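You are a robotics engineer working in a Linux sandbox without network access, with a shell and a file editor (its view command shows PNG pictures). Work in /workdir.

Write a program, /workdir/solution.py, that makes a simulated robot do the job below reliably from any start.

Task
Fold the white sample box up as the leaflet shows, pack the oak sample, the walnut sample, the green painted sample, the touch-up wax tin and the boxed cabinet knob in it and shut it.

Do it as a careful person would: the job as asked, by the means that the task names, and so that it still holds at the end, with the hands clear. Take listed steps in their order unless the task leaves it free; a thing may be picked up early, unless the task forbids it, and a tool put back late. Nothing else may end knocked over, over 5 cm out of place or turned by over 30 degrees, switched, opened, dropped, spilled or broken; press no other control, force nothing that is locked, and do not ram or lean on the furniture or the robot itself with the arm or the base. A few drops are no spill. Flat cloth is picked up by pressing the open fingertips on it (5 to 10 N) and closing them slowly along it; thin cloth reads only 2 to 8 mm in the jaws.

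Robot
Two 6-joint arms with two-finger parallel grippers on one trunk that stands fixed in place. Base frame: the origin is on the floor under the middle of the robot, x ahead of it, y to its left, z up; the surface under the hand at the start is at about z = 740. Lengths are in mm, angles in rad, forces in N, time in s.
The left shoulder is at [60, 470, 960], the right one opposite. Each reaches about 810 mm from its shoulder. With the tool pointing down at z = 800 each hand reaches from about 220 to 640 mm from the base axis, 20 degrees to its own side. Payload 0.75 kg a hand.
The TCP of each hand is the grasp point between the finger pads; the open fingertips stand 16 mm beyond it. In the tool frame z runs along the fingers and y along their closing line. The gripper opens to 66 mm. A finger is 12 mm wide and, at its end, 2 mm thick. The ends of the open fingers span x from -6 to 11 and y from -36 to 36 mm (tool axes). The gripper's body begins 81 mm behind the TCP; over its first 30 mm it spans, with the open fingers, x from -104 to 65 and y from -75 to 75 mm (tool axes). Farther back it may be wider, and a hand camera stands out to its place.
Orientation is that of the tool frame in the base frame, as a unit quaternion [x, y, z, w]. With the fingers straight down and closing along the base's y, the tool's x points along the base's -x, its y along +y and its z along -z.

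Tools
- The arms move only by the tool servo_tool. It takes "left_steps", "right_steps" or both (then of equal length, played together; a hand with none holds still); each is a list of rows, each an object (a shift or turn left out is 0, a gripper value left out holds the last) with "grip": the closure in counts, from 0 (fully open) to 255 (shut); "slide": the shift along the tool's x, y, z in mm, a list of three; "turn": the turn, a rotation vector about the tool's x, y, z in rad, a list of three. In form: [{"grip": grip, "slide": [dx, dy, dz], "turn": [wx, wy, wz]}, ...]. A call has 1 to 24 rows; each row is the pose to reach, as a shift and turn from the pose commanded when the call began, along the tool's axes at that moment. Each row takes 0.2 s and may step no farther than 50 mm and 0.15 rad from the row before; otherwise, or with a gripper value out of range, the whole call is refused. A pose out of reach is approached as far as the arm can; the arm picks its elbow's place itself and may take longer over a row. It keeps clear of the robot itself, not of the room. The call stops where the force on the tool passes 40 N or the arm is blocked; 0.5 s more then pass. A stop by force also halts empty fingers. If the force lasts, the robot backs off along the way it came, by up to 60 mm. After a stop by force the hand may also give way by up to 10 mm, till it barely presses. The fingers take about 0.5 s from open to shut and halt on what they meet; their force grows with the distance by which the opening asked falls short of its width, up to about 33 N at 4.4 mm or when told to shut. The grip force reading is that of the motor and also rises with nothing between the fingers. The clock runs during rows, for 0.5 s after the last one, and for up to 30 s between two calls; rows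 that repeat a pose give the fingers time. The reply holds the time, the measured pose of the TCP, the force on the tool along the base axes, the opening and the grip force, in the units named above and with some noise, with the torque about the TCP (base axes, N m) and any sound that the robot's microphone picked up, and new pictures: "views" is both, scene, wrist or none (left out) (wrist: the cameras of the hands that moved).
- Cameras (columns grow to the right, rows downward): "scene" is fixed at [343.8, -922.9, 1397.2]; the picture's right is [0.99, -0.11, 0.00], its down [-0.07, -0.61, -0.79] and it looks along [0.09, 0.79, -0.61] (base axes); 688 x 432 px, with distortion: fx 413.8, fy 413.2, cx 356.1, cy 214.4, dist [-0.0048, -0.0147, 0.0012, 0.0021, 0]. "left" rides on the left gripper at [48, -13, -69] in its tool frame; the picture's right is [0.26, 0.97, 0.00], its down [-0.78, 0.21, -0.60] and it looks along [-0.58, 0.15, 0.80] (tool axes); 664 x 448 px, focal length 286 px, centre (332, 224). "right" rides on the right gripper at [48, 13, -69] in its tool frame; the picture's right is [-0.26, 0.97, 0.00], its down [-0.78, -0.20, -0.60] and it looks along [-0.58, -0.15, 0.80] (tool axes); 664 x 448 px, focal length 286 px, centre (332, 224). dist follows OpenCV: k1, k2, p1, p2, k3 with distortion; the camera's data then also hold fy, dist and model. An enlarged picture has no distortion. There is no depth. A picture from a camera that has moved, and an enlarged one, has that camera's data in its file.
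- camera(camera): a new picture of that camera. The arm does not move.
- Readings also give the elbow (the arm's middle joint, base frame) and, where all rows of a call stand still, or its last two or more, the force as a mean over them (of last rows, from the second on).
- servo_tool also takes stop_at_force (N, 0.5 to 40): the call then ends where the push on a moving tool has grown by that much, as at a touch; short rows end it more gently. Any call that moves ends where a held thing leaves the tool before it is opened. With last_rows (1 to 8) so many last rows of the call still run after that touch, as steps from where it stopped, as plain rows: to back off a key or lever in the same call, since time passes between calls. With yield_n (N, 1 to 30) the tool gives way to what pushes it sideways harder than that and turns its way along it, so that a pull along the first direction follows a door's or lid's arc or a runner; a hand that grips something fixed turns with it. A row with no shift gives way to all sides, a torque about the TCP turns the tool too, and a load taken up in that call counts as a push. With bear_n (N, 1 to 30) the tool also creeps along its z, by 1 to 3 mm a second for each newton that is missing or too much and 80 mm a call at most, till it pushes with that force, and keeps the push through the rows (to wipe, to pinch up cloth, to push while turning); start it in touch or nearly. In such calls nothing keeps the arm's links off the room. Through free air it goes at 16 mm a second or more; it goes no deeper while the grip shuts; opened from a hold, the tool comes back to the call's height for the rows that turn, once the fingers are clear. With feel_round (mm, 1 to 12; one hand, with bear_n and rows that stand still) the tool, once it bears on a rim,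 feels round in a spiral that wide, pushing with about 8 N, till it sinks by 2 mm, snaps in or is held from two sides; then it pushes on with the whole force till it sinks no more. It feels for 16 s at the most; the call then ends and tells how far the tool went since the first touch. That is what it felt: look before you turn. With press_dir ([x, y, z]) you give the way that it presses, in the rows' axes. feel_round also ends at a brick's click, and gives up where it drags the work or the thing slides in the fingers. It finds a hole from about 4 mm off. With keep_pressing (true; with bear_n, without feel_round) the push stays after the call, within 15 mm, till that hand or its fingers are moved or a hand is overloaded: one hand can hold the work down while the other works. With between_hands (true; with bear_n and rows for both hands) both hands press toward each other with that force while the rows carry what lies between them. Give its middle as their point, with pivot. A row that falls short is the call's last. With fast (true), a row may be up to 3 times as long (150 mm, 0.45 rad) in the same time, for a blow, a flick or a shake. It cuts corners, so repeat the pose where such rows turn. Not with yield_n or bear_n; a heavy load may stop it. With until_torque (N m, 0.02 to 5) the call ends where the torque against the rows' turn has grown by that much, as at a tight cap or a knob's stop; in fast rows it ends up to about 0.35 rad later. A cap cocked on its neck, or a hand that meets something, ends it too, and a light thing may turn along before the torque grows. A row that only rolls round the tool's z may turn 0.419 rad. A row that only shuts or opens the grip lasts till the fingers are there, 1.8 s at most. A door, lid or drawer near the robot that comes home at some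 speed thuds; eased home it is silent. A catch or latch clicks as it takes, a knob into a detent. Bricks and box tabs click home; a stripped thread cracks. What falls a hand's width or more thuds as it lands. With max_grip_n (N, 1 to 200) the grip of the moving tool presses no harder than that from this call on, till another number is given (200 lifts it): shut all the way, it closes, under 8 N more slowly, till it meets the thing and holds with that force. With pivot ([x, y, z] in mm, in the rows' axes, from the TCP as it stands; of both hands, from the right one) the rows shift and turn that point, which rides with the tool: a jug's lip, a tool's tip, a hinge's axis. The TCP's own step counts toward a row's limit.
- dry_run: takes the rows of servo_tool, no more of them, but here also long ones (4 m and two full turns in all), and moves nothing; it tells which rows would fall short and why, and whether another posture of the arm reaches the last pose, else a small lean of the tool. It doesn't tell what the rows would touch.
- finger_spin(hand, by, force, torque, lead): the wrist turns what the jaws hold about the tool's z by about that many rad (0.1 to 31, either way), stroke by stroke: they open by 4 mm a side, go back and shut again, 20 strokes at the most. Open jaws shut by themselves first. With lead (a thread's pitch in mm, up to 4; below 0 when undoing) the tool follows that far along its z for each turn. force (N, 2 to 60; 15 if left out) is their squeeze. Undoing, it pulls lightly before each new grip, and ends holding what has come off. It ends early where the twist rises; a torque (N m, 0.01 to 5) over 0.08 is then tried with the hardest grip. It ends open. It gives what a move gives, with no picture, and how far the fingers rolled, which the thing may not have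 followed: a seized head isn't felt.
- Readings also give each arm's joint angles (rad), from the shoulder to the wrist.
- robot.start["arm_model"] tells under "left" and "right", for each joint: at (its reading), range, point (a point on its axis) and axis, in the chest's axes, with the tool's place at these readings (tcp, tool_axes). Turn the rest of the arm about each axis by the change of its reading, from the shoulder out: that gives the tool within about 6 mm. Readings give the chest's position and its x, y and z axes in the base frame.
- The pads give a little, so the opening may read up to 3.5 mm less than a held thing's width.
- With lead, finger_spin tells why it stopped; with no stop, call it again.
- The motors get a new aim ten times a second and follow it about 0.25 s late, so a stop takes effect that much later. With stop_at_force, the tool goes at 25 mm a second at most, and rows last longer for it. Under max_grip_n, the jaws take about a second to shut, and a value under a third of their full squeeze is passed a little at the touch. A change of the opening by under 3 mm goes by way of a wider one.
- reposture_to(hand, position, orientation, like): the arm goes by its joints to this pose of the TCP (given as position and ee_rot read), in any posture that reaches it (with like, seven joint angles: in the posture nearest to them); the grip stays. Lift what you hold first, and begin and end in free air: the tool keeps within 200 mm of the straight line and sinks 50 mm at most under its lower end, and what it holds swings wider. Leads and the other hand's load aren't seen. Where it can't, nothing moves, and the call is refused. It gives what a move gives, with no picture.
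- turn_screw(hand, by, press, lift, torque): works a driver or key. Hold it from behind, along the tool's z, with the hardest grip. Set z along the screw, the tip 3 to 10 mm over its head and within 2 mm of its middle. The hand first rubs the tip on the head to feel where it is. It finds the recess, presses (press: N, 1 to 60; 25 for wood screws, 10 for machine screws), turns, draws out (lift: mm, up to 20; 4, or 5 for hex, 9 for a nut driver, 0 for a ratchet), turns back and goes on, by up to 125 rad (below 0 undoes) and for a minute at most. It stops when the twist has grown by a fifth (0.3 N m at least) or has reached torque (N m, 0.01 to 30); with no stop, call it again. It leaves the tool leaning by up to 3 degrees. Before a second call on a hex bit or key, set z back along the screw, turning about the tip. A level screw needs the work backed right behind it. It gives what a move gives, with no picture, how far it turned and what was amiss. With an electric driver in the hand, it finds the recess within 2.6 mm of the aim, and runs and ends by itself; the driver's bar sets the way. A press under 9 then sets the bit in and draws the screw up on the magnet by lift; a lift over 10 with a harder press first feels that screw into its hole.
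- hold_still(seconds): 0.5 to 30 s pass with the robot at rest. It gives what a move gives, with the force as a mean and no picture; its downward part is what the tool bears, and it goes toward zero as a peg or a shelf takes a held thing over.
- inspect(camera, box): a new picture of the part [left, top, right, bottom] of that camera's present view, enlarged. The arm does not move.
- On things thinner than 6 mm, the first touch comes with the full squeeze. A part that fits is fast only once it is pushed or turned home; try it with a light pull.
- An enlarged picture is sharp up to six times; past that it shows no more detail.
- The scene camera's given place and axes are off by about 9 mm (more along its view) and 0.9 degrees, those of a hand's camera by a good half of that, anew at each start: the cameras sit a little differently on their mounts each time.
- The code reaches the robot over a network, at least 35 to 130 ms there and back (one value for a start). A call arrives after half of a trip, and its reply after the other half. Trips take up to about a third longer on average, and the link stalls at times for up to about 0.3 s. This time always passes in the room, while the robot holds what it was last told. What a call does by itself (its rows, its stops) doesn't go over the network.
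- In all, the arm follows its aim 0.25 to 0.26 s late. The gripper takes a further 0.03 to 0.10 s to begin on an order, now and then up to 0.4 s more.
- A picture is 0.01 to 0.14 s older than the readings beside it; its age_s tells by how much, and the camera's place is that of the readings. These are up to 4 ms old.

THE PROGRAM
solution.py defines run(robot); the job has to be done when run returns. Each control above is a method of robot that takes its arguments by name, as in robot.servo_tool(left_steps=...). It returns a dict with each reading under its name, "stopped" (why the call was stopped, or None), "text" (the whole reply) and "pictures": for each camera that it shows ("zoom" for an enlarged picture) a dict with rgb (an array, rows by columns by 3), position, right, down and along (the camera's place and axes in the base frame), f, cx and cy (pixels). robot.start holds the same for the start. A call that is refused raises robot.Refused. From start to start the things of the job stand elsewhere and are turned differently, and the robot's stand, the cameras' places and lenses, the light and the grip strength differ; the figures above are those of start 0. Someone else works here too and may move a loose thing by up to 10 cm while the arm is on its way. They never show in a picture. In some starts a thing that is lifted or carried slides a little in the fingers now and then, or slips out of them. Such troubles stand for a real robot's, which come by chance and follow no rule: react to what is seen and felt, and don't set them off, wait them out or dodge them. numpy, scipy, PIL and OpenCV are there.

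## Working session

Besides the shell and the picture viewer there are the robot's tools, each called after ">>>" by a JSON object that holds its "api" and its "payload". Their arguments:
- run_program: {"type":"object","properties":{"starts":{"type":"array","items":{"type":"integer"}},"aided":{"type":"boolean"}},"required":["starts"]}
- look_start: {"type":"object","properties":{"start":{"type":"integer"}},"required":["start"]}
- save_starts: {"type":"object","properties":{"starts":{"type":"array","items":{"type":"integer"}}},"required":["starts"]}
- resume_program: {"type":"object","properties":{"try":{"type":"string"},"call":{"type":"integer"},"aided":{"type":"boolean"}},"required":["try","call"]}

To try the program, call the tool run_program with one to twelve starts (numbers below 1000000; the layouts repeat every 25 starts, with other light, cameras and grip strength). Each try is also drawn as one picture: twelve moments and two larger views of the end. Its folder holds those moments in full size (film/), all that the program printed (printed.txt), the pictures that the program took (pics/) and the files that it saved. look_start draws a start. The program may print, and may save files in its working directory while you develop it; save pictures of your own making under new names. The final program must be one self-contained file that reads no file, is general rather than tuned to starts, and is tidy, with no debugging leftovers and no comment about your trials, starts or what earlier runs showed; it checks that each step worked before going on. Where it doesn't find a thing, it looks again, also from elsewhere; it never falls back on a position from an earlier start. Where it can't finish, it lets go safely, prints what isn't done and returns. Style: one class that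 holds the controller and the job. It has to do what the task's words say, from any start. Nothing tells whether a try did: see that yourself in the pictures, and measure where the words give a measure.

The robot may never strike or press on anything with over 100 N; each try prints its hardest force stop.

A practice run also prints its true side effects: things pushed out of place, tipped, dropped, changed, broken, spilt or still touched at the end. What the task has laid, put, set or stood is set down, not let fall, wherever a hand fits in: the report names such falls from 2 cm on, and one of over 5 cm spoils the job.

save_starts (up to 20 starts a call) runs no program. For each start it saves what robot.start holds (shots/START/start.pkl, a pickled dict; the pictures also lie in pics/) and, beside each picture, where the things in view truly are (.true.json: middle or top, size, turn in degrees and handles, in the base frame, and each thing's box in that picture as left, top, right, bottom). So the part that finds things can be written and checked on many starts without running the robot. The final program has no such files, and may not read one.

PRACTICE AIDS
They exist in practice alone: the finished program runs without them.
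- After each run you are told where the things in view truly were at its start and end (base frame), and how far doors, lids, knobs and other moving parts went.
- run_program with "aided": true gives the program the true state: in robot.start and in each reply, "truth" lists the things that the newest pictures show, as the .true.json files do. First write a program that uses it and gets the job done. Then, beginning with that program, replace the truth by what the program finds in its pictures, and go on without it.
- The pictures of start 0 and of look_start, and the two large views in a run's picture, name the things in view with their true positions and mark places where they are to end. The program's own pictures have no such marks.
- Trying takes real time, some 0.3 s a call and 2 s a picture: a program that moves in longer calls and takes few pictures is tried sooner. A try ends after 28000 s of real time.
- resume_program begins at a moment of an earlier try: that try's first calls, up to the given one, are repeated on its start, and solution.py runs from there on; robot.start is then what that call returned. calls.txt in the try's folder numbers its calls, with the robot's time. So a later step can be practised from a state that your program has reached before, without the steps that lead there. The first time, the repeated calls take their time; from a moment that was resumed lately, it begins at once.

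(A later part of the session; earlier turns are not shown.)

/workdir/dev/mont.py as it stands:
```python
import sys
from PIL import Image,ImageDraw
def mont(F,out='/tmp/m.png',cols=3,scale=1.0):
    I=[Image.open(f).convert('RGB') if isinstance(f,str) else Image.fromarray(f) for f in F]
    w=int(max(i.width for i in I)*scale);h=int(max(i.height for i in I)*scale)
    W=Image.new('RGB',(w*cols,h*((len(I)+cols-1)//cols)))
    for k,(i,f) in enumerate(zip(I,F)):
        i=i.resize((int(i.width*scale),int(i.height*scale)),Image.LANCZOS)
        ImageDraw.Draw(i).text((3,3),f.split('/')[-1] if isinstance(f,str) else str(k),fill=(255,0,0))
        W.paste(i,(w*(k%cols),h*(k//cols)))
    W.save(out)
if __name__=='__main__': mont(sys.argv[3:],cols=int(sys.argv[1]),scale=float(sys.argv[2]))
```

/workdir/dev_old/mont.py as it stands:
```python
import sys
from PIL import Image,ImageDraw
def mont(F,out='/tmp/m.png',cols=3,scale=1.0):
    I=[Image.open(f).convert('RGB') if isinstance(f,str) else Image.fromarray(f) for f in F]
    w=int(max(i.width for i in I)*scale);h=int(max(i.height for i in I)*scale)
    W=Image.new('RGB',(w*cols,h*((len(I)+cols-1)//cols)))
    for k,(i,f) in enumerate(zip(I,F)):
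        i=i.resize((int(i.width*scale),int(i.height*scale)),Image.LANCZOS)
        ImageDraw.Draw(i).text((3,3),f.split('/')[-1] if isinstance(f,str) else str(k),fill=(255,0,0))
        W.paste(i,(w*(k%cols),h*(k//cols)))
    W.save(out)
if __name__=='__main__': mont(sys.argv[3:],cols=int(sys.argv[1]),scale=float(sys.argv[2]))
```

```bash
cd /workdir/dev; cat p6_job.py
```

```text
    # ------------------------------------------------------------------ handling the things

    def hand_for(self, name):
        return min(HANDS, key=lambda hand: np.linalg.norm(self.things[name][:3, 3] - SHOULDER[hand]))

    def other_things(self, name):
        return np.vstack([[(0, 0, 0)]] + [apply(place, thing_points(other))
                                          for other, place in self.things.items() if other != name])

    def find_thing(self, name):
        """Looks for a thing where it should be, from several sides, and then all over the table."""
        views = []
        if name in self.things:
            near, target = self.hand_for(name), self.things[name][:3, 3]
            for hand, *manner in ((near, 150, 5), (near, 210, 15, 15, 40), (OTHER[near], 170, 15), (near, 210, 15, -15, -40)):
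                views += self.look({hand: self.viewpoint(hand, target, *manner)})
                if name in self.note_things(views[-1:]):
                    return
        if not self.note_things(views, [name], 0.6) and not self.note_things(views + self.overview(), [name], 0.45):
            raise Unfinished(f"the {name} is not in sight")

    def place_worth(self, name, places, keep_off):
        """How well places on the table suit a thing: near it, in easy reach, and away from these points and all else."""
        others = np.vstack([self.other_things(name), apply(self.box, self.card_rim())])
        reach = np.linalg.norm((places - SHOULDER[self.hand_for(name)])[:, :2], axis=1)
        rooms = [2 * (cdist(places[:, :2], others[:, :2]).min(axis=1) - 62), self.leaflet_room(places) - 90,
                 cdist(places[:, :2], keep_off[:, :2]).min(axis=1) - 60, [2 * (self.on_table(p) - 55) for p in places],
                 places[:, 0] - PEDESTAL_EDGE - 100, 135 - np.abs(reach - 400)]
        return np.minimum(np.min(rooms, axis=0), 10) - 0.03 * np.linalg.norm(places - self.things[name][:3, 3], axis=1)

    def free_poses(self, name, keep_off):
        """Poses for a thing at the place on the table that suits it best."""
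        places = GROUND[::3, ::3].reshape(-1, 3)
        place = places[np.argmax(self.place_worth(name, places, keep_off))]
        return [pose(rot_z(k * np.pi / 4), place) for k in range(8)]

    def rake(self, name, keep_off):
        """Draws a thing that the jaws cannot take to a free place, with the fingertips behind it."""
        hand, start, obstacles, options = self.hand_for(name), self.things[name], self.obstacles(name), []
        outline = apply(start, thing_points(name))[:, :2]
        for angle, length, aside in product(range(0, 360, 20), (60, 130), (0, -22, 22)):
            way, across, _ = rot_z(np.radians(angle)).T
            line = start[:3, 3] + aside * across - np.outer(range(70), way)
            behind = line[np.argmax(cdist(line[:, :2], outline).min(axis=1) > 13)]
            worth = self.place_worth(name, (start[:3, 3] + length * way)[None], keep_off)[0] / 8 - abs(aside) / 3
            for lean, roll in product((0, 15, 30, 40, 47, 54), (0, -90, 90)):
                points = [(pointing(hand, behind + along * way + z * UP, lean - along / 12, 0, roll), 4, NO_FORCE)
                          for along, z in ((0, 55), (0, 9), (length + 8, 9), (length, 55))]
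                found = self.survey(hand, points, 0.5)
                if found:
                    room = min(found[1], 2 * self.apart(found[0], obstacles), 10)
                    options.append((room + worth - (lean + abs(roll)) / 100, length * way, points))
        if not options:
            raise Unfinished(f"the {name} is out of reach")
        _, shift, points = max(options, key=lambda option: option[0])
        self.swing({hand: points[0]})
        self.go(hand, points[1:], 70)
        self.things[name] = pose(start[:3, :3], start[:3, 3] + shift)

    def plan_carry(self, name, goals, rise):
        """A grip that suits both ends, the thing's pose for that grip and the best of these goals; or None."""
        hand, obstacles, width, options = self.hand_for(name), self.obstacles(name), THINGS[name][2], []

        def rated(places, manner, opening, straightest):
            for place in places:
                points = [gripping(place, manner, z, opening) for z in (0, rise)]
                balls, margin = self.survey(hand, points, straightest) or (None, 0)
                if margin > 0 and self.apart(balls[:8:4] + [0, 0, 12, 0], obstacles) > -4:
                    room = min(self.apart(balls, obstacles), 12)
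                    yield min(margin, 3 * room + 15, 15) + room / 3, place

        for manner in manners(name):
            ends = product(rated(alike(name, self.things[name]), manner, width + 14, 0.6),
                           rated(goals, manner, width + 6, 0.5))
            options += [(a + b - np.dot(manner, (0.17, 0.01, 0.5)) - 2 * gap(start, goal)[1], manner, start, goal)
                        for (a, start), (b, goal) in ends if b > 0 and (a > 0 or self.in_box(name))]
        for _, manner, start, goal in sorted(options, key=lambda option: -option[0]):
            way = [gripping(blend(start, goal, t), manner, rise) for t in np.linspace(0, 1, 9)]
            if self.margin(hand, [hovering(start, manner)] + way, 0.5) > 0:
                return manner, start, goal
        return None

    def held_patch(self, name, view, outline):
        """The pixels within an outline that a thing in the jaws covers."""
        blank = np.zeros_like(self.kinds(view))
        patch = cv2.fillConvexPoly(blank.copy(), outline, 1) & (view.kinds == THINGS[name][0])
        pixels = cv2.findNonZero(cv2.morphologyEx(patch, cv2.MORPH_OPEN, np.ones((3, 3))))
        return blank if pixels is None else cv2.fillConvexPoly(blank, cv2.convexHull(pixels), 1)

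    def pick_up(self, name, hand, start, manner, rise):
        """Grips a thing and lifts it; tells whether it still sits in the jaws as it was gripped."""
        width = THINGS[name][2]
        self.go(hand, [gripping(start, manner, 28, width + 14)], 100)
        self.settle(hand, 1.5)
        self.go(hand, [gripping(start, manner, 0, width + 14)] + [gripping(start, manner)] * 5, max_grip_n=25, views="wrist")
        if abs(self.jaws(hand) - width) > 7:
            return False
        view = self.last_view(hand)
        outline = cv2.convexHull(np.int32(self.project(view, apply(start, coloured_corners(name) * [1.3, 1.3, 1]))))
        self.go(hand, [gripping(start, manner, rise)], 100, views="wrist")
        gripped, lifted = (self.held_patch(name, view, outline) for view in (view, self.last_view(hand)))
        return np.sum(gripped & lifted) >= 0.7 * np.sum(gripped | lifted)

    def carry(self, name, plan, rise):
        """Picks a thing up and sets it down as planned, and tells whether it did.
        A thing that has gone from its place is left, and one that slides in the jaws is put back."""
        hand, (manner, expected, goal) = self.hand_for(name), plan
        self.swing({hand: hovering(expected, manner)})
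        if name not in self.note_things(self.pictures(hand)):
            self.find_thing(name)
            self.swing({hand: hovering(expected, manner)})
        place = min(alike(name, self.things[name]), key=lambda place: gap(place, expected)[1])
        if not close(place, expected, 15, 0.2):
            return False
        try:
            if self.pick_up(name, hand, place, manner, rise):
                self.go(hand, [gripping(blend(place, goal, t), manner, rise) for t in (0.5, 1, 1)], 200)
                place = goal
                self.go(hand, [gripping(goal, manner, 28)], 100)
                self.settle(hand, 1.5)
        except Unfinished as trouble:
            if "left the tool" in str(trouble):
                self.things[name] = pose(place[:3, :3], [*self.tip(hand)[:2, 3], TABLE])
                raise
            self.lift(hand, rise)
            self.go(hand, [gripping(place, manner, rise)], 100)
        self.things[name] = place
        self.go(hand, [gripping(place, manner, -0.5)])
        held = self.jaws(hand) > 10
        opening = min(OPEN, max(THINGS[name][2], self.jaws(hand)) + 6)
        self.go(hand, [gripping(place, manner, z, opening) for z in (0, 0, 0, 28)])
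        self.lift(hand)
        self.find_thing(name)
        return held and place is goal

    def move_thing(self, name, choices, rise, keep_off):
        """Carries a thing to a pose out of the first of these lists that it can reach, or else rakes it nearer."""
        other = OTHER[self.hand_for(name)]
        if np.abs(self.aim[other] - REST[other]).max() > 0.1:
            self.rest(other)
        for goals in choices:
            plan = self.plan_carry(name, goals, rise)
            if plan:
                return self.carry(name, plan, rise)
        if self.in_box(name):
            return True
        self.rake(name, keep_off)
        self.find_thing(name)
        return False

    def make_way(self, balls):
        """Sets those things aside that are in the way of these balls."""
        work = apply(self.box_at(*FOLDING_PLACE), list(product(range(-190, 191, 20), range(-300, 391, 15), [0])))
        keep_off = np.vstack([work, balls[balls[:, 2] - balls[:, 3] < TABLE + 40, :3]])

        def in_the_way(name):
            return self.apart(balls, apply(self.things[name], thing_points(name))) < 10

        def set_aside(name):
            self.find_thing(name)
            rise = CARRY_HEIGHT if any(self.angles.values()) else 40
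            self.move_thing(name, [self.free_poses(name, keep_off)], rise, keep_off)
            return not in_the_way(name)

        for name in self.nearest_first(self.things):
            if name not in self.stowed and in_the_way(name):
                self.attempt(f"setting the {name} aside", partial(set_aside, name), 7)

    def nearest_first(self, names):
        return sorted(names, key=lambda name: np.linalg.norm(self.things[name][:3, 3] - SHOULDER[self.hand_for(name)]))

    def in_box(self, name):
        points = apply(np.linalg.inv(self.box) @ self.things[name], thing_points(name))
        return self.locked and np.all(np.abs(points[:, :2] + [0, 2]) < [116, 88])

    def spot_for(self, name, u, v, along):
        """The pose in the box, near a planned one, that leaves most room for a thing and the fingers beside it."""
        half = np.array(THINGS[name][1:3]) / 2
        frame = rot_z(np.arctan2(along[1], along[0]))[:2, :2]
        spots = np.array(list(product(range(-90, 91, 2), range(-60, 61, 2))))
        others = apply(np.linalg.inv(self.box), self.other_things(name))[:, :2]
        beside = (np.abs((spots[:, None] - others) @ frame) - half - [3, 7]).max(axis=2).min(axis=1)
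        walls = ([108, 82] - np.abs(spots - [0, 6]) - np.abs(frame @ (half + [8, 24]))).min(axis=1)
        off_plan = np.linalg.norm(spots - [u, v], axis=1)
        spot = spots[np.argmax(np.minimum(beside, 4) + np.minimum(walls, 0) / 2 - 0.6 * off_plan ** 0.7)]
        way = self.box[:2, :2] @ along
        return pose(rot_z(np.arctan2(way[1], way[0])), apply(self.box, [*spot, 3]))

    def stow(self, name):
        """Sets a thing down in the box, by way of a handier place on the table if need be."""
        self.find_thing(name)
        (places, ways), rim = SLOTS[THINGS[name][1:]], apply(self.box, self.card_rim())
        taken = apply(np.linalg.inv(self.box), self.other_things(name))[:, :2]
        place = max(places, key=lambda place: min(25, cdist([place], taken).min()))
        choices = [alike(name, self.spot_for(name, *place, way)) for way in ways] + [self.free_poses(name, rim)]
        return self.move_thing(name, choices, CARRY_HEIGHT, rim) and self.in_box(name)

    def pack(self):
        """Packs all things, and then counts them in the box."""
        for name in THINGS:
            if name not in self.things:
                self.find_thing(name)
        over_lid = sum(self.hand_for(name) == self.back for name in THINGS) > 2
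        if not self.stowed:
            self.arrange(["lid"], (PACKING_PLACE[0], PACKING_PLACE[1] + 30 * over_lid), 15)
        for name in self.nearest_first(THINGS):
            if name not in self.stowed:
                self.attempt(f"packing the {name}", partial(self.stow, name), 8)
                self.stowed.append(name)
        for name in sorted(THINGS.keys() - self.note_things(self.watch_box())):
            self.find_thing(name)
        self.stowed = list(filter(self.in_box, THINGS))
        return len(self.stowed) == len(THINGS)

    # ------------------------------------------------------------------ shutting

    def nudge_ears(self):
        """Sets both back ears inside the back wall's crease, where they cannot jam the wall."""
        near, far = (self.ear_finger(ear)[2] for ear in EARS[:2])
        self.swing({self.back: near(55, 85)})
        self.go(self.back, [on(angle, 35) for on in (near, far) for angle in (55, 101, 101, 55)] + [far(55, 85)], 80)

    def lift_lid(self):
        """Lifts the flat lid by its flap, so far that it stays a little off the table."""
        self.swing({self.back: self.on_flap(0, 36, 95)})
        self.go(self.back, [self.on_flap(0, 36)] + [self.on_flap(0, 0)] * 5, max_grip_n=12)
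        self.go(self.back, [self.on_flap(rise, 0) for rise in np.linspace(0, 60, 6)], 100)
        self.wait(3)
        held = self.jaws(self.back) > 1
        self.go(self.back, [self.on_flap(42, 0), self.on_flap(25, 0), *[self.on_flap(25, 36)] * 2, self.on_flap(25, 36, 73)], 100)
        if not held:
            raise Unfinished("the lid's flap is not in the jaws")
        self.angles["back"] = 25
        self.swinging.add("back")

    def raise_lid(self, again):
        """One hand holds the front wall while the other pushes the lid up from below and over the box."""
        front, back, wall = self.front, self.back, self.wall_fork()
        self.grip_wall(200, 10)
        if "back" not in self.swinging:
            self.nudge_ears()
            self.lift_lid()
        self.swing({back: self.on_lid(25, 0, 260, 30)})
        self.angles.update(back=50, lid=50)
        self.go(back, [self.on_lid(5, 0, 205, 50), self.on_lid(5, 0, 150, 50), self.on_lid(12, 0, 135, 65)]
                + [self.on_lid(*angles, 140, 78, 1) for angles in np.linspace((22, 0), (88, 10), 6)], 100)
        self.go(front, [wall(2, 30, 0, 10, opening=0), *[wall(12, 30, 0, 30)] * 2, wall(12, 75, 0, 30)], 100)
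        self.go(front, [wall(50, 70, -30, 10), wall(20, 35, -50, 0), wall(6, 30, -50, 0)], 100)
        if again:
            # A lid that is creased already is pushed low down, or its wings would land on the ears.
            self.go(back, [self.on_lid(45, 40, 40, 60, off=20)]
                    + [self.on_lid(angle, 50, 20, 60, force / 2, force) for angle, force in np.linspace((35, 0), (90, 2), 5)])
        else:
            self.go(back, [self.on_lid(90, angle, 155, 84 - angle / 2, 1.5) for angle in (15, 30, 45, 60, 68)], 80)
            self.swinging.add("lid")
            self.wait(3)
            self.go(back, [self.on_lid(90, 60, 110, 50, 1.5)], 80)

    def tuck_flap(self, again):
        """One hand bends the flap back behind the front wall while the other brings the lid down."""
        front, back, wall, spring = self.front, self.back, self.wall_fork(), 1.3 if again else 3

        def against(lid, flap, depth, force, off=0, tilt=-62, below=0):
            place = apply(folded({"back": 86, "lid": lid + 6, "flap": flap})["flap"], (0, 319.7 + depth, -off))
            push = force * unit([0, 91.5, 50] - place)
            return wall(-91.5 - place[1], place[2] - below, tilt, 0, push[1], -push[2])

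        self.go(back, [self.on_lid(90, 60, 55, 45, spring)], 80)
        self.go(front, [wall(50, 60, -55, 0)], 100)
        if again:
            # The flap may have been flattened, so the side of the fingers first creases it anew by its edge.
            way = [against(60, flap, 48, force, 0, -20, 20) for flap, force in np.linspace((30, 0), (110, 4), 6)]
            self.go(front, [wall(35, 110, -20, 0)] + way, 40)
            self.wait(4)
            self.go(front, [way[3], way[2], wall(35, 100, -20, 0)], 40)
        # The angles of the lid and the flap, how far from its crease the flap is pushed, and how hard.
        stations = ((60, 58, 34, 0), (60, 70, 34, 1), (60, 82, 34, 2), (61, 94, 34, 3.5), (62, 105, 34, 4.5),
                    (64, 107, 34, 4.5), (68, 105, 33, 4.5), (72, 103, 30, 4.5), (76, 99, 26, 4.5), (77, 93, 22, 2))
        self.go(front, [wall(35, 130, -62, 0), against(60, 55, 34, 0, 25)], 100)
        self.settle(front)
        self.move({front: [against(*station) for station in stations] + [against(77, 90, 22, 0, 25)],
                   back: [self.on_lid(90, lid, 55, 45, spring, 0.45 * force) for lid, *_, force in stations]
                   + [self.on_lid(90, 84, 55, 45, 6)]}, 25)
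        self.go(front, [wall(10, 100, -40, 0), wall(-25, 110, -30, 0)])

    def shut(self):
        """Shuts the lid with its wings and its flap inside, presses it flush, and sees that it stays so."""
        front, back = self.front, self.back
        tucked = self.angles["lid"] > 80
        if tucked:
            self.rest(back)
            self.swing({front: self.wall_fork()(-25, 110, -30, 0)})
        else:
            self.arrange(["lid"], PACKING_PLACE)
            again = "lid" in self.swinging
            self.raise_lid(again)
            self.tuck_flap(again)
        wall = self.wall_fork()
        self.go(front, [wall(-25, z, -30, 0, 0, 5 if tucked else 2) for z in (62, 59)])
        self.wait(4)
        away = {front: [wall(-25, 75, -30, 0), wall(60, 130, -30, 0)]}
        if not tucked:
            away[back] = [self.on_lid(90, 90, 55, 45, off=25), self.on_lid(90, 90, -130, 45, off=80)]
        self.move(away, 100)
        self.wait(5)
        self.watch_lid()
        return self.angles["lid"] > 89

    def watch_lid(self):
        """Looks how the lid lies when left to itself; it has sprung open if the things show or the wall's top is hidden."""
        sprung, views = (self.box, dict(self.angles)), self.view_box(40)
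        self.angles.update(back=88, lid=92, flap=88)
        self.fit(views, (25, 25, 12, 6), panels=["lid", "top"])
        self.fit(views, (8, 5, 3), ["lid"], ["lid", "top"])
        lid = apply(self.box, list(product(range(-90, 91, 10), range(-70, 71, 10), [57])))
        kinds = np.hstack([sample(self.kinds(view), self.project(view, lid)[None], cv2.INTER_NEAREST) for view in views])
        found, shown = self.agreement(views, ["top"], 4)
        if np.mean(kinds > CARD) > 0.05 or found < 0.3 * shown - 1:
            self.box, self.angles = sprung
            self.track_box(views)

    # ------------------------------------------------------------------ the job

    def let_go(self):
        """Opens the jaws a little and takes the hands straight up."""
        for hand in HANDS:
            with suppress(Unfinished):
                self.play({hand: [(self.aim[hand], min(OPEN, self.jaws(hand) + 12), NO_FORCE)] * 3})
                self.lift(hand, 110)

    def attempt(self, what, step, tries=4, creases=()):
        """Repeats a step till it tells that it has worked, with a fresh look after any trouble."""
        trouble = None
        for _ in range(tries):
            try:
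                if trouble:
                    self.watch_box(creases)
                trouble = None
                if step():
                    return
            except Unfinished as error:
                trouble = error
                self.let_go()
        raise Unfinished(f"{what} did not work" + (f": {trouble}" if trouble else ""))

    def fold(self, steps, home):
        """Does the first of these folds."""
        self.arrange(steps, home)
        if steps[0] == "inner":
            return self.roll_front()
        return self.fold_ear(steps[0]) if steps[0] in EARS else self.fold_flap(steps[0])

    def stages(self):
        """The job as rows of what is done, the step that does it, its tries, and the creases that it bends."""
        yield "finding the blank", self.get_bearings, 3, ()
        for steps, home in (SIDES + EARS + ["inner"], FOLDING_PLACE), (WINGS + ["flap"], LID_PLACE):
            for index, name in enumerate(steps):
                yield (f"folding {title(name)}", partial(self.fold, steps[index:], home), 5,
                       [] if name == "inner" else [name])
        yield "packing the things", self.pack, 3, ()
        yield "shutting the lid", self.shut, 5, ()

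    def run(self):
        stages = list(self.stages())
        try:
            while stages:
                self.attempt(*stages[0])
                del stages[0]
            print("The box is folded up, packed and shut.")
        except (Unfinished, ValueError, cv2.error, self.robot.Refused) as trouble:
            print(f"Stopped: {trouble}. Not done: {', '.join(stage[0] for stage in stages)}.")
            self.let_go()
        with suppress(Unfinished):
            self.rest(*HANDS)
```

```bash
cd /workdir/dev; cat off.py; cat mk.sh; cat p8_dev.py; cat e.sh; ls ../runs/102_start73/pics/*.png | wc -l; ls ../runs/102_start73/pics/*.png | xargs -n1 basename | tr '\n' ' ' | cut -c1-3500
```

```text
# offline helpers
import pickle,glob,sys,os,time
sys.path.insert(0,'/workdir/dev');from mont import mont
os.makedirs('/tmp/fk',exist_ok=True);os.chdir('/tmp/fk');STATE=None
exec(''.join(open(f).read() for f in sorted(glob.glob('/workdir/dev/p[0-8]*.py'))))
np.set_printoptions(precision=2)
BP=pickle.load(open('/workdir/dev/blankposes.pkl','rb'));IT=pickle.load(open('/workdir/dev/items.pkl','rb'))
def packer():
    class R: start=pickle.load(open('/workdir/shots/13/start.pkl','rb'));Refused=0
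    return BoxPacker(R)
PAL=np.uint8([(0,0,0),(150,120,80),(255,255,255),(255,255,0),(200,0,0),(0,200,0),(0,0,255)])
def loadv(run,k):
    d=sorted(glob.glob('/workdir/runs/%s'%run)+glob.glob('/workdir/runs/%s_*'%str(run).zfill(3)))[0]
    S,V,X=pickle.load(open(d+'/v%03d.pkl'%k,'rb'));s=packer();s.__dict__.update(pickle.loads(zlib.decompress(S)))
    return s,[SimpleNamespace(**{**v,'rgb':cv2.imdecode(v['rgb'],1)}) for v in V],X
def overlay(s,v,reach=4):
    im=v.rgb.copy();r=s.find_rims(v,reach)
    for p,f,o in zip(r.pixels,r.found,r.offsets): cv2.circle(im,np.int32(p*4),5,(255,0,0) if not f else (0,200,0) if abs(o)<1 else (0,80,255),-1,cv2.LINE_AA,2)
    return im
def grid(ims,c=2,k=1):
    ims=list(ims);ims+=[ims[0]*0]*(-len(ims)%c)
    cv2.imwrite('/tmp/m.png',cv2.resize(np.vstack([np.hstack(ims[i:i+c]) for i in range(0,len(ims),c)])[...,::-1],None,fx=k,fy=k,interpolation=cv2.INTER_AREA))
#!/bin/bash
# dev build: parts + experiment on stdin;  mk.sh [run-glob snap-number] embeds the saved state
cd /workdir; cat dev/p[0-8]*.py > solution.py
python3 - "$@" <<'P' >> solution.py
import sys,glob,pickle,zlib
if len(sys.argv)>2:
    d=sorted(glob.glob('runs/%s'%sys.argv[1])+glob.glob('runs/%s_*'%sys.argv[1].zfill(3)))[0];S=pickle.load(open(d+'/states.pkl','rb'))[int(sys.argv[2])]
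    print('STATE=%r'%S);print('resume',d,'call',pickle.loads(zlib.decompress(S))['calls'],file=sys.stderr)
else: print('STATE=None')
P
cat >> solution.py; python3 -c "import ast;ast.parse(open('solution.py').read())"

import pickle, json, os, time, re, zlib, sys
np.set_printoptions(precision=1, suppress=True, linewidth=200)
SHORT={'left side':'LS','right side':'RS','left front ear':'LFE','right front ear':'RFE','left back ear':'LBE','right back ear':'RBE','front wall':'FW','wall top':'WT','inner wall':'IW','back wall':'BW','lid':'LID','left lid wing':'LW','right lid wing':'RW','lid flap':'FLAP'}
def mine(k,m):
    s={'L':-m,'R':m}.get(k[0])
    return {'FW':'front','WT':'top','IW':'inner','BW':'back','LID':'lid','FLAP':'flap'}.get(k) or (('side',s) if k[1]=='S' else ('wing',s) if k[1]=='W' else ('ear',s,1 if k[1]=='B' else -1))
class Counting:
    def __init__(self,robot): self._r=robot;self.start=robot.start;self.Refused=robot.Refused;self.calls=0;self.truth={};self.fresh={}
    def __getattr__(self,k):
        def f(**a):
            r=getattr(self._r,k)(**a);self.calls+=1
            if r.get('pictures') and r.get('truth'): self.fresh={t['name'].replace('white sample box','').strip():t for t in r['truth']};self.truth.update(self.fresh)
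            return r
        return f
class Stop(Exception): pass
class Dev(BoxPacker):
    snaps=True;until=99;limit=99
    def __init__(s,robot):
        super().__init__(Counting(robot));s.out=open('notes.txt','w');s.n=0;s.scene=None;s.states={};s.stage=0;s.depth=0;s.nv=0
        if STATE:
            d=pickle.loads(zlib.decompress(STATE));s.robot.calls=d.pop('calls');s.__dict__.update(d);s.depth=0
        s.fails=0
    def dump(s):
        d={k:v for k,v in s.__dict__.items() if k not in('robot','out','states','reading','until','snaps','limit','trace')};d['calls']=s.robot.calls
        return zlib.compress(pickle.dumps(d))
    def save(s): s.states[s.n]=s.dump();pickle.dump(s.states,open('states.pkl','wb'))
    def keep(s,views,*extra):
        s.nv+=1;pickle.dump((s.dump(),[{**v.__dict__,'rgb':cv2.imencode('.png',v.rgb)[1],'kinds':None,'clear':None} for v in views],extra),open('v%03d.pkl'%s.nv,'wb'))
    def note(s,*a): print('t%.0f'%s.reading['time_s'],*a,file=s.out,flush=True)
    def local(s,h): return apply(np.linalg.inv(s.box),s.tip(h)[:3,3])
    def play(s,tracks,**k):
        try: super().play(tracks,**k)
        except Unfinished as e: s.note('STOP',e,[(s.local(h),s.reading[h+'_ft_force']) for h in HANDS],*['\n'+l for l in s.reading['text'].splitlines() if 'reach' in l]);raise
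        finally:
            F=[np.linalg.norm(s.reading[h+'_ft_force']) for h in HANDS]
            if max(F)>31: s.note('  force',np.array(F),sys._getframe(3).f_code.co_name,sys._getframe(4).f_code.co_name)
            if 'heard' in s.reading['text']: s.note('heard',s.reading['text'].partition('heard')[2].splitlines()[0])
    def true_pose(s):
        T=s.robot.fresh;m=np.sign(np.linalg.det(s.box))
        if '' not in T: return None
        M={'left side':(-111.5,0),'right side':(111.5,0),'front wall':(0,-91.5),'back wall':(0,91.5)}
        X=np.array([(0,0)]+[M[k] for k in M if k in T]);Y=np.array([T['']['centre'][:2]]+[T[k]['pivot'][:2] for k in M if k in T])
        x=X-X.mean(0);y=Y-Y.mean(0);a=np.radians(T['']['yaw'])
        a=np.arctan2((x[:,0]*y[:,1]-x[:,1]*y[:,0]).sum()+4000*np.sin(a),(x*y).sum()+4000*np.cos(a))
        return pose(rot_z(a)@np.diag([m,1,1]),[*(Y.mean(0)-rot_z(a)[:2,:2]@X.mean(0)),TABLE])
    always=()
    def compare(s,all=False,show=()):
        show=[*show,*Dev.always]
        T=s.robot.fresh;m=int(np.sign(np.linalg.det(s.box)));B=s.true_pose();yaw=lambda B:np.degrees(np.arctan2(B[1,0],B[0,0]))
        x='box %.0f %.0f %.1f'%(*s.box[:2,3],yaw(s.box))
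        if B is not None: x+=' err %.1f %.1f %.1f'%(*(s.box-B)[:2,3],yaw(s.box)-yaw(B))+(' tilt%d'%T['']['tilt'] if T['']['tilt']>1 else '')
        for k,a in SHORT.items():
            p=s.angles[mine(a,m)]
            if k in T and (abs(T[k]['now']-p)>4 or mine(a,m) in show or all and abs(T[k]['now'])>1): x+=' %s%.0f/%.0f'%(a,p,T[k]['now'])
            elif mine(a,m) in show: x+=' %s%.0f/?'%(a,p)
        return x
    def snap(s,tag,centre=(0,40,40),size=260,say=False):
        if s.scene is None: s.scene={k:v for k,v in s.robot.start['pictures']['scene'].items() if k!='rgb'}
        s.n+=1
        if s.snaps:
            sc=s.scene;c=apply(s.box,centre)-sc['position'];z=c@sc['along'];u=c@sc['right']/z*sc['f']+sc['cx'];v=c@sc['down']/z*sc['f']+sc['cy'];w=size/z*sc['f']
            r=s.robot.inspect(camera='scene',box=[int(max(0,u-w)),int(max(0,v-w)),int(min(688,u+w)),int(min(432,v+w))])
            cv2.imwrite('s%03d_%s.jpg'%(s.n,re.sub(r'\W+','_',tag)),r['pictures']['zoom']['rgb'][...,::-1])
            if say: s.note('  #%d'%s.n,tag,s.compare())
        s.save()
    def move(s,ways,*a,**k):
        super().move(ways,*a,**k);f=sys._getframe(1);by=(f.f_back if f.f_code.co_name=='go' else f).f_code.co_name
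        if by in s.trace: s.snap(by,(0,0,60),200,say=True);s.note('     ',*[(s.local(h),s.jaws(h)) for h in HANDS])
    trace=()
    def settle(s,*a):
        super().settle(*a)
        if sys._getframe(1).f_code.co_name=='tuck_flap': A=Dev.always;Dev.always=['back','lid','flap'];s.snap('pretuck',say=True);Dev.always=A
    def wait(s,t):
        super().wait(t);s.snap(sys._getframe(1).f_code.co_name,say=True)
    def track_box(s,views,creases=()):
        s.keep(views,creases)
        try: super().track_box(views,creases)
        finally: s.note('  v%d'%s.nv,sys._getframe(1).f_code.co_name[:5],s.compare(show=creases),'ag %.0f/%.0f'%s.agreement(views))
    def follow_box(s,views,*a):
        by=sys._getframe(1).f_code.co_name
        if by!='track_box': s.keep(views,())
        r=super().follow_box(views,*a)
        if by!='track_box' or not r: s.note('  v%d'%s.nv,by[:5] if r else 'LOST',s.compare(),'ag %.0f/%.0f'%s.agreement(views))
        return r
    def watch_lid(s):
        super().watch_lid();s.note('  v%d shut?'%s.nv,s.compare(show=['back','lid','flap']))
    def view_box(s,*a):
        V=super().view_box(*a)
        if sys._getframe(1).f_code.co_name=='watch_lid': s.keep(V,())
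        return V
    def note_things(s,views,*a):
        before=dict(s.things);by=sys._getframe(1).f_code.co_name
        if by!='watch_box': s.keep(views)
        r=super().note_things(views,*a);x=[]
        for n in r:
            t=s.robot.fresh.get(n);P=s.things[n];e=np.r_[P[:2,3]-t['centre'][:2],0 if 'tin' in n else (np.degrees(np.arctan2(P[1,0],P[0,0]))-t['yaw']+90)%180-90] if t else np.zeros(3)
            if by!='watch_box' and n==getattr(s,'cur',n) or np.abs(e).max()>9 or n not in before or gap(before[n],P)[0]>15: x.append('%s %.0f %.0f err %s'%(n[:4],*P[:2,3],e if t else '?'))
        if x or by!='watch_box': s.note('  v%d'%s.nv,by[:5],'; '.join(x))
        return r
    def find_thing(s,name): s.cur=name;super().find_thing(name)
    def carry(s,name,plan,rise):
        s.cur=name;s.note('  carry',name[:4],plan[0],plan[1][:2,3],plan[2][:2,3]);return super().carry(name,plan,rise)
    def rake(s,name,k): s.note('  rake',name[:4]);super().rake(name,k)
    P=None
    def held_patch(s,name,view,outline):
        p=super().held_patch(name,view,outline);s.keep([view],name,outline);t=s.robot.fresh.get(name,{});hand=view.hand
        if Dev.P is None: Dev.P=p;return p
        s.note('  v%d held'%s.nv,name[:4],'iou %.2f'%((p&Dev.P).sum()/max(1,(p|Dev.P).sum())),p.sum(),'jaws',s.jaws(hand),'tilt',t.get('tilt'),'dz %.0f'%(t.get('centre',[0,0,0])[2]-s.tip(hand)[2,3]),'h %.0f'%(s.tip(hand)[2,3]-TABLE))
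        Dev.P=None;return p
    def drag_box(s,p): s.note('  drag to %.0f %.0f %.0f'%(*p[-1][:2,3],np.degrees(np.arcsin(p[-1][1,0]))));super().drag_box(p)
    def tow_box(s,p): s.note('  tow to %.0f %.0f %.0f'%(*p[:2,3],np.degrees(np.arcsin(p[1,0]))));super().tow_box(p)
    def map_table(s,views):
        super().map_table(views);s.keep(views)
    def stages(s): return list(super().stages())[s.stage:s.until]
    def attempt(s,what,step,*a):
        def logged():
            if s.depth==1: s.snap(what)
            s.note('>'*s.depth,what,'#%d'%s.n)
            try: r=step()
            except Unfinished as e:
                s.note('!!',what,e);s.snap('trouble',say=True);s.fails+=1
                if s.fails>=s.limit: raise Stop
                raise
            if not r and s.depth==1:
                s.note('!! not done');s.fails+=1
                if s.fails>=s.limit: s.snap('undone',say=True);raise Stop
            return r
        s.depth+=1
        try: super().attempt(what,logged,*a)
        finally: s.depth-=1
        if s.depth==0: s.stage+=1
    def run(s):
        try: super().run()
        except Stop: return
        s.snap('end');s.note('END #%d'%s.n,s.compare(True),{k[:4]:apply(np.linalg.inv(s.true_pose()),t['centre']).round().tolist() for k,t in s.robot.truth.items() if k in THINGS} if s.true_pose() is not None else '')
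#!/bin/bash
cd /workdir/dev; (echo "exec(open('ed.py').read())"; cat) > /tmp/last_edit.py; python3 /tmp/last_edit.py
522
000_left.png 000_right.png 000_scene.png 002_left.png 002_right.png 005_left.png 005_right.png 007_left.png 007_right.png 009_left.png 009_right.png 012_left.png 012_right.png 016_left.png 019_left.png 021_left.png 024_left.png 026_left.png 029_left.png 031_left.png 035_right.png 038_right.png 040_right.png 043_right.png 045_right.png 048_right.png 050_right.png 053_left.png 057_left.png 059_left.png 061_left.png 069_left.png 072_left.png 072_right.png 079_left.png 079_right.png 082_right.png 090_right.png 098_left.png 098_right.png 100_left.png 100_right.png 108_left.png 108_right.png 110_left.png 110_right.png 117_left.png 117_right.png 120_right.png 131_right.png 138_right.png 145_left.png 145_right.png 147_left.png 156_left.png 156_right.png 158_left.png 158_right.png 165_left.png 165_right.png 167_left.png 175_left.png 175_right.png 177_right.png 186_left.png 186_right.png 190_right.png 200_left.png 200_right.png 204_right.png 206_right.png 216_right.png 237_left.png 237_right.png 240_right.png 245_left.png 245_right.png 248_left.png 258_left.png 265_left.png 265_right.png 267_left.png 278_left.png 285_left.png 285_right.png 287_left.png 295_left.png 302_left.png 302_right.png 305_right.png 310_left.png 310_right.png 313_left.png 316_left.png 318_left.png 323_left.png 325_left.png 327_left.png 329_left.png 330_left.png 336_left.png 336_right.png 338_left.png 340_left.png 342_right.png 344_left.png 346_left.png 346_right.png 348_left.png 348_right.png 350_left.png 350_right.png 352_left.png 352_right.png 354_left.png 354_right.png 359_left.png 359_right.png 361_left.png 363_left.png 365_right.png 367_left.png 369_left.png 369_right.png 371_left.png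 371_right.png 373_left.png 373_right.png 375_left.png 375_right.png 377_left.png 377_right.png 381_left.png 381_right.png 383_left.png 386_left.png 388_right.png 390_left.png 392_left.png 392_right.png 394_left.png 394_right.png 396_left.png 396_right.png 398_left.png 398_right.png 400_left.png 400_right.png 403_right.png 405_right.png 407_right.png 410_left.png 412_right.png 414_left.png 414_right.png 416_left.png 416_right.png 418_left.png 418_right.png 420_left.png 420_right.png 422_left.png 422_right.png 426_left.png 426_right.png 428_right.png 430_right.png 432_left.png 434_right.png 437_left.png 437_right.png 439_left.png 439_right.png 441_left.png 441_right.png 443_left.png 443_right.png 445_left.png 445_right.png 449_left.png 449_right.png 451_right.png 453_right.png 455_left.png 457_right.png 459_left.png 459_right.png 461_left.png 461_right.png 463_left.png 463_right.png 465_left.png 465_right.png 467_left.png 467_right.png 472_left.png 472_right.png 474_right.png 476_right.png 478_left.png 480_right.png 482_left.png 482_right.png 484_left.png 484_right.png 486_left.png 486_right.png 488_left.png 488_right.png 490_left.png 490_right.png 496_left.png 496_right.png 498_right.png 502_right.png 504_right.png 505_right.png 515_right.png 517_left.png 520_left.png 522_left.png 523_left.png 535_left.png 537_right.png 539_right.png 541_left.png 543_right.png 545_left.png 545_right.png 547_left.png 547_right.png 549_left.png 549_right.png 551_left.png 551_right.png 553_left.png 553_right.png 557_left.png 557_right.png 559_right.png 561_right.png 563_left.png 565_right.png 568_left.png 568_right.png 570_left.png 570_right.png 572_left.png 572_right.png 574_left.png 574_right.png 576_left.png 576_right.png 580_left.png 580_right.png 582_right.png 584_right.png 586_left.png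 588_right.png 590
```

```bash
cd /workdir; awk '$2>700 && $2<900' runs/102_start73/calls.txt | tr '\n' ';' | sed 's/ s servo_tool//g' | cut -c1-3000; ls runs/102_start73/film; cat runs/102_start73/pics/957_left.json
```

```text
307 700.7;308 702.3;309 703.1;310 704.7;311 705.8;312 707.2;313 708.0;314 710.7;315 711.4;316 713.5;317 714.2;318 717.2;319 718.0;320 721.4;321 722.2;322 726.0;323 726.8;324 728.6;325 729.4;326 730.8;327 731.5;328 733.1;329 733.9;330 735.5;331 736.2;332 737.7;333 738.9;334 740.3;335 741.0;336 743.8;337 744.5;338 746.6;339 747.3;340 750.3;341 751.1;342 754.5;343 755.3;344 759.2;345 759.9;346 761.7;347 762.5;348 763.9;349 764.6;350 766.2;351 767.0;352 768.8;353 769.5;354 772.0;355 775.6;356 776.3;357 777.8;358 778.5;359 780.5;360 781.3;361 784.8;362 785.5;363 788.9;364 789.7;365 793.6;366 794.4;367 796.2;368 796.9;369 798.3;370 799.1;371 800.7;372 801.4;373 803.3;374 804.1;375 805.6;376 806.8;377 808.1;378 808.9;379 812.1;380 812.8;381 814.9;382 815.7;383 818.4;384 819.1;385 822.6;386 823.3;387 827.2;388 828.0;389 829.8;390 830.5;391 831.9;392 832.7;393 834.3;394 835.0;395 836.6;396 837.4;397 838.8;398 840.0;399 841.4;400 842.1;401 845.3;402 846.0;403 848.0;404 848.8;405 851.5;406 852.2;407 855.7;408 856.4;409 860.3;410 861.1;411 862.9;412 863.6;413 865.1;414 865.9;415 867.5;416 868.2;417 869.8;418 870.6;419 872.1;420 873.3;421 874.9;422 875.6;423 878.8;424 879.5;425 881.6;426 882.3;427 885.0;428 885.7;429 889.2;430 889.9;431 893.9;432 894.6;433 896.4;434 897.2;435 898.5;436 899.3;
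00_0s.png
01_39s.png
02_95s.png
03_154s.png
04_260s.png
05_369s.png
06_570s.png
07_785s.png
08_967s.png
09_1132s.png
10_1393s.png
11_1612s.png
{"position": [217.8, 228.6, 1137.5], "right": [0.6359, 0.7717, -0.0087], "down": [0.6071, -0.4933, 0.623], "along": [0.4765, -0.4014, -0.7821], "f": 285.7, "cx": 332.0, "cy": 224.0, "age_s": 0.092}
```

```bash
cd /workdir/runs/102_start73/pics; python3 /workdir/dev/mont.py 3 0.7 313_left.png 316_left.png 318_left.png 323_left.png 325_left.png 327_left.png 329_left.png 330_left.png 336_left.png 338_left.png 340_left.png 344_left.png
```

```text
(no output)
```

View /tmp/m.png

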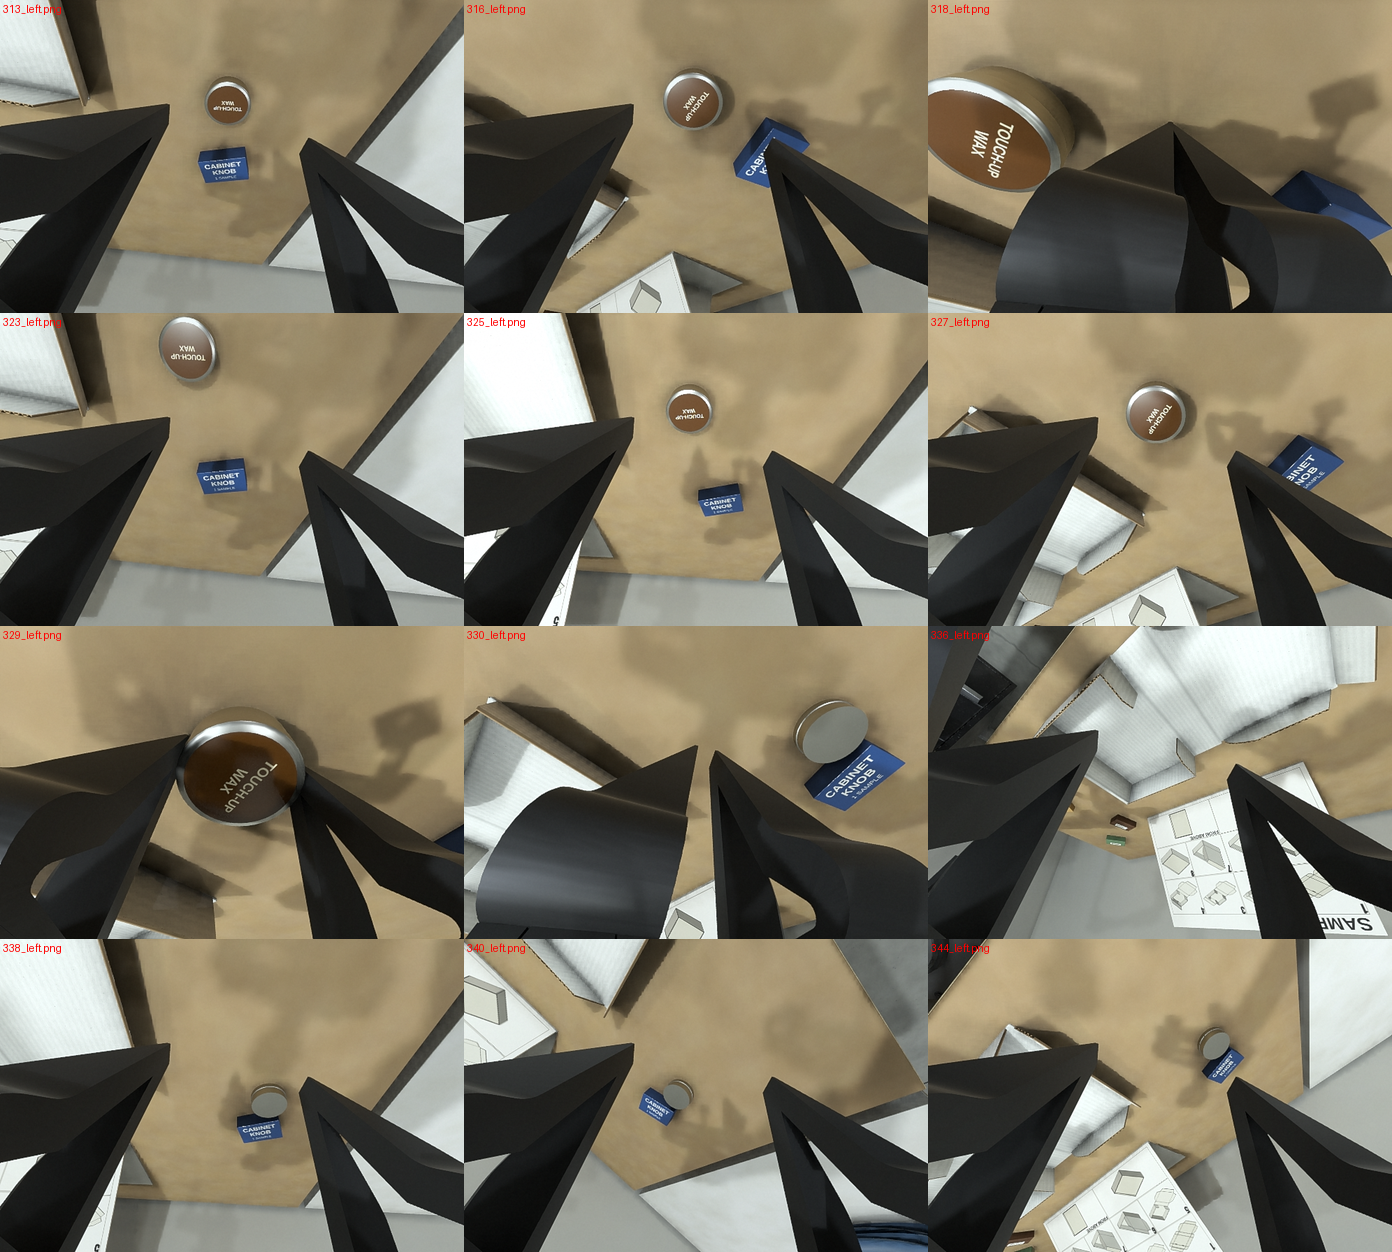

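```bash
cd /workdir/dev; sed -n 1,140p p1_motion.py; cat final.sh; ./mk.sh <<'E'
def run(robot): Dev.snaps=False;s=Dev(robot);s.limit=3;s.run()
E
```

```text
class BoxPacker:
    """The controller and the job."""

    def __init__(self, robot):
        self.robot, self.reading = robot, robot.start
        # Per arm: joint offsets, turn and shift of its base, turn and shift of its camera.
        self.errors = {hand: np.zeros(18) for hand in HANDS}
        # Per arm: how its true command differs from the record (6) and how its joints sag (4).
        self.lag = {hand: np.zeros(10) for hand in HANDS}
        self.lag_doubt = {hand: np.eye(10) * 0.01 ** 2 for hand in HANDS}
        self.aim, self.sent, self.lead, self.trim, self.push = {}, {}, {}, {}, {}
        self.opening = {hand: self.reading[hand + "_opening"] for hand in HANDS}
        for hand in HANDS:
            self.take_over(hand)
        self.box, self.angles = pose(np.eye(3), [400, 0, TABLE]), dict.fromkeys(PANELS, 0.0)
        self.back, self.front = HANDS
        self.table_colour, self.fingers, self.things = {}, {}, {}
        self.table = self.leaflet = None
        self.clicks, self.locked, self.swinging, self.stowed = 0, False, set(), []

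    # ------------------------------------------------------------------ arms

    def read_tcp(self, hand):
        return pose(Rotation.from_quat(self.reading[hand + "_ee_rot"]).as_matrix(),
                    self.reading[hand + "_position"])

    def read_joints(self, hand):
        """The joint readings, refined with the finer reading of the TCP's pose."""
        q = np.delete(self.reading[hand + "_joint angles"], 2) * MIRROR[hand]
        tcp, points, axes = chain(hand, q)
        read = self.read_tcp(hand)
        jacobian = np.hstack([np.cross(axes, tcp[:3, 3] - points) / 0.12, axes / 8e-4]).T
        miss = np.r_[(read[:3, 3] - tcp[:3, 3]) / 0.12, turn_of(read[:3, :3] @ tcp[:3, :3].T) / 8e-4]
        return q + np.linalg.solve(jacobian.T @ jacobian + np.eye(6) / 6e-4 ** 2, jacobian.T @ miss)

    def take_over(self, hand):
        """Begins the record of what the arm is told at the place where it is."""
        self.aim[hand] = self.read_joints(hand)
        self.sent[hand] = chain(hand, self.aim[hand])[0]
        self.lead[hand], self.trim[hand], self.push[hand] = np.zeros(6), np.zeros(6), np.zeros(3)
        model = self.lag_model(hand, self.aim[hand])
        reset = np.eye(10)
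        reset[:6] = np.hstack([np.zeros((6, 6)), -np.linalg.lstsq(model[:, :6], model[:, 6:], rcond=0.01)[0]])
        self.lag[hand] = reset @ self.lag[hand]
        self.lag_doubt[hand] = reset @ self.lag_doubt[hand] @ reset.T + np.diag([0.02] * 3 + [0.008] * 3 + [0] * 4) ** 2

    @staticmethod
    def lag_model(hand, q):
        """How each term of an arm's lag shows in its joints."""
        tcp, points, axes = chain(hand, q)
        jacobian = np.hstack([axes, np.cross(axes, [400, 0, 850] - points) / 1000]).T
        sag = np.cross(axes, apply(tcp, [0, 0, -110]) - points)[:, 2] / [1, 400, 300, 90, 90, 1]
        return np.hstack([np.linalg.solve(jacobian.T @ jacobian + 1e-4 * np.eye(6), jacobian.T), np.diag(sag)[:, 1:5]])

    def learn_lag(self, hand):
        """Updates the lag of an arm that rests in free air; returns the miss that this leaves unexplained."""
        model, doubt = self.lag_model(hand, self.aim[hand]), self.lag_doubt[hand]
        miss = self.aim[hand] - self.read_joints(hand)
        noise = (np.diag([2, 3, 3, 4, 4, 5]) ** 2 + model[:, 3:6] @ model[:, 3:6].T) * 1e-6
        gain = doubt @ model.T @ np.linalg.inv(model @ doubt @ model.T + noise)
        step = gain @ (miss + self.trim[hand])
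        self.lag[hand] += step
        self.lag_doubt[hand] = doubt - gain @ model @ doubt + np.diag([8] * 3 + [3] * 3 + [0] * 4) ** 2 * 1e-8
        return miss - model @ step

    @staticmethod
    def base_error(hand, errors):
        rotation = turn(errors[6:9])
        return pose(rotation, SHOULDER[hand] - rotation @ SHOULDER[hand] + errors[9:12])

    def tip_at(self, hand, q, errors=None):
        """The true pose of the point between the fingertips at the joint readings q."""
        errors = self.errors[hand] if errors is None else errors
        return self.base_error(hand, errors) @ chain(hand, q + errors[:6])[0] @ pose(np.eye(3), TIP)

    def tip(self, hand):
        return self.tip_at(hand, self.read_joints(hand))

    def jaws(self, hand):
        return self.reading[hand + "_opening"]

    def solve(self, hand, tip, near=None):
        """The joint readings that put the fingertips at a pose, or None."""
        errors = self.errors[hand]
        tcp = np.linalg.inv(self.base_error(hand, errors)) @ tip @ pose(np.eye(3), -TIP)
        options = [(q - errors[:6] + np.pi) % (2 * np.pi) - np.pi for q in postures(hand, tcp)]
        if not options:
            return None
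        q = options[0] if near is None else min(options, key=lambda q: np.abs(q - near).sum())
        return q if np.all(q > JOINT_LOW) and np.all(q < JOINT_HIGH) else None

    def play(self, tracks, views="none", **options):
        """Plays rows of (joint angles, opening, force at the tip), leading each joint by its friction."""
        commands = {}
        for hand, track in tracks.items():
            commands[hand] = [(self.sent[hand], self.opening[hand])]
            for q, opening, force in track:
                self.lead[hand] = np.clip(self.lead[hand] + 6 * (q - self.aim[hand]), -FRICTION, FRICTION)
                tcp, points, axes = chain(hand, q)
                strain = np.cross(axes, apply(tcp, TIP) - points) @ force / 1000 / STIFFNESS
                ahead = self.lead[hand] + self.trim[hand] + self.lag_model(hand, q) @ self.lag[hand] + strain
                commands[hand].append((chain(hand, q + ahead)[0], opening))
                self.aim[hand], self.opening[hand], self.push[hand] = q, opening, force
        rows = []
        for i in range(1, len(commands[hand])):
            steps = [gap(c[i - 1][0], c[i][0]) for c in commands.values()]
            parts = 1 + int(max(max(length / 49, angle / 0.147) for length, angle in steps))
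            rows += [{hand: (blend(c[i - 1][0], c[i][0], k / parts), c[i][1]) for hand, c in commands.items()}
                     for k in range(1, parts + 1)]
        while rows:
            count = 1
            while count < min(24, len(rows)) and all(gap(self.sent[h], rows[count][h][0])[1] < 2.5 for h in tracks):
                count += 1
            batch, rows = rows[:count], rows[count:]
            steps = {}
            for hand in tracks:
                back = np.linalg.inv(self.sent[hand])
                steps[hand + "_steps"] = [
                    {"slide": (back @ tcp)[:3, 3].tolist(), "turn": turn_of((back @ tcp)[:3, :3]).tolist(),
                     "grip": int(np.clip(round(255 * (1 - opening / 66)), 0, 255))}
                    for tcp, opening in (row[hand] for row in batch)]
                self.sent[hand] = batch[-1][hand][0]
            try:
                self.reading = self.robot.servo_tool(views="none" if rows else views, **steps, **options)
                self.clicks += self.reading["text"].partition("heard")[2].count("click")
                ended_short = re.search(rf"out of reach[^(]*\b{len(batch)} \(", self.reading["text"])
                trouble = self.reading["stopped"] or ended_short and "out of reach"
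                halted = HANDS if self.reading["stopped"] else tracks
            except self.robot.Refused as refusal:
                trouble, halted = refusal, tracks
            if trouble:
                for hand in halted:
                    self.take_over(hand)
                raise Unfinished(f"a move ended early: {trouble}")

    def move(self, ways, speed=60, **options):
        """Takes the fingertips along straight lines through points of (pose, opening, force)."""
        state = {h: (self.tip_at(h, self.aim[h]), self.push[h]) for h in ways}
        tracks = {hand: [] for hand in ways}
        for goals in zip(*ways.values()):
#!/bin/bash
cd /workdir; (cat dev/p[0-6]*.py; printf '\n\ndef run(robot):\n    BoxPacker(robot).run()\n') | python3 -c "
import sys,re
s=sys.stdin.read()
s=re.sub(r'\n{3,}(?=    )','\n\n',s);s=re.sub(r'\n+(?=def |class )','\n\n\n',s);s=re.sub(r'\n+(?=    # -----)','\n\n',s)
open('solution.py','w').write(s)"
python3 - <<'P'
import ast,re,collections
s=open('/workdir/solution.py').read();t=ast.parse(s)
c=collections.Counter(re.findall(r'\w+',s))
print('lines',s.count('\n'),'longest',sorted(len(l) for l in s.splitlines())[-8:])
print('once',[n.name for n in ast.walk(t) if isinstance(n,ast.FunctionDef) and c[n.name]<2],[k for k in c if k.isupper() and c[k]<2])
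for f in ast.walk(t):
    if isinstance(f,ast.FunctionDef):
        st={n.id for n in ast.walk(f) if isinstance(n,ast.Name) and isinstance(n.ctx,ast.Store)}|{a.arg for a in f.args.args};ld={n.id for n in ast.walk(f) if isinstance(n,ast.Name) and isinstance(n.ctx,ast.Load)}
        if st-ld-{'_'}: print(f.name,st-ld-{'_'})
P
```

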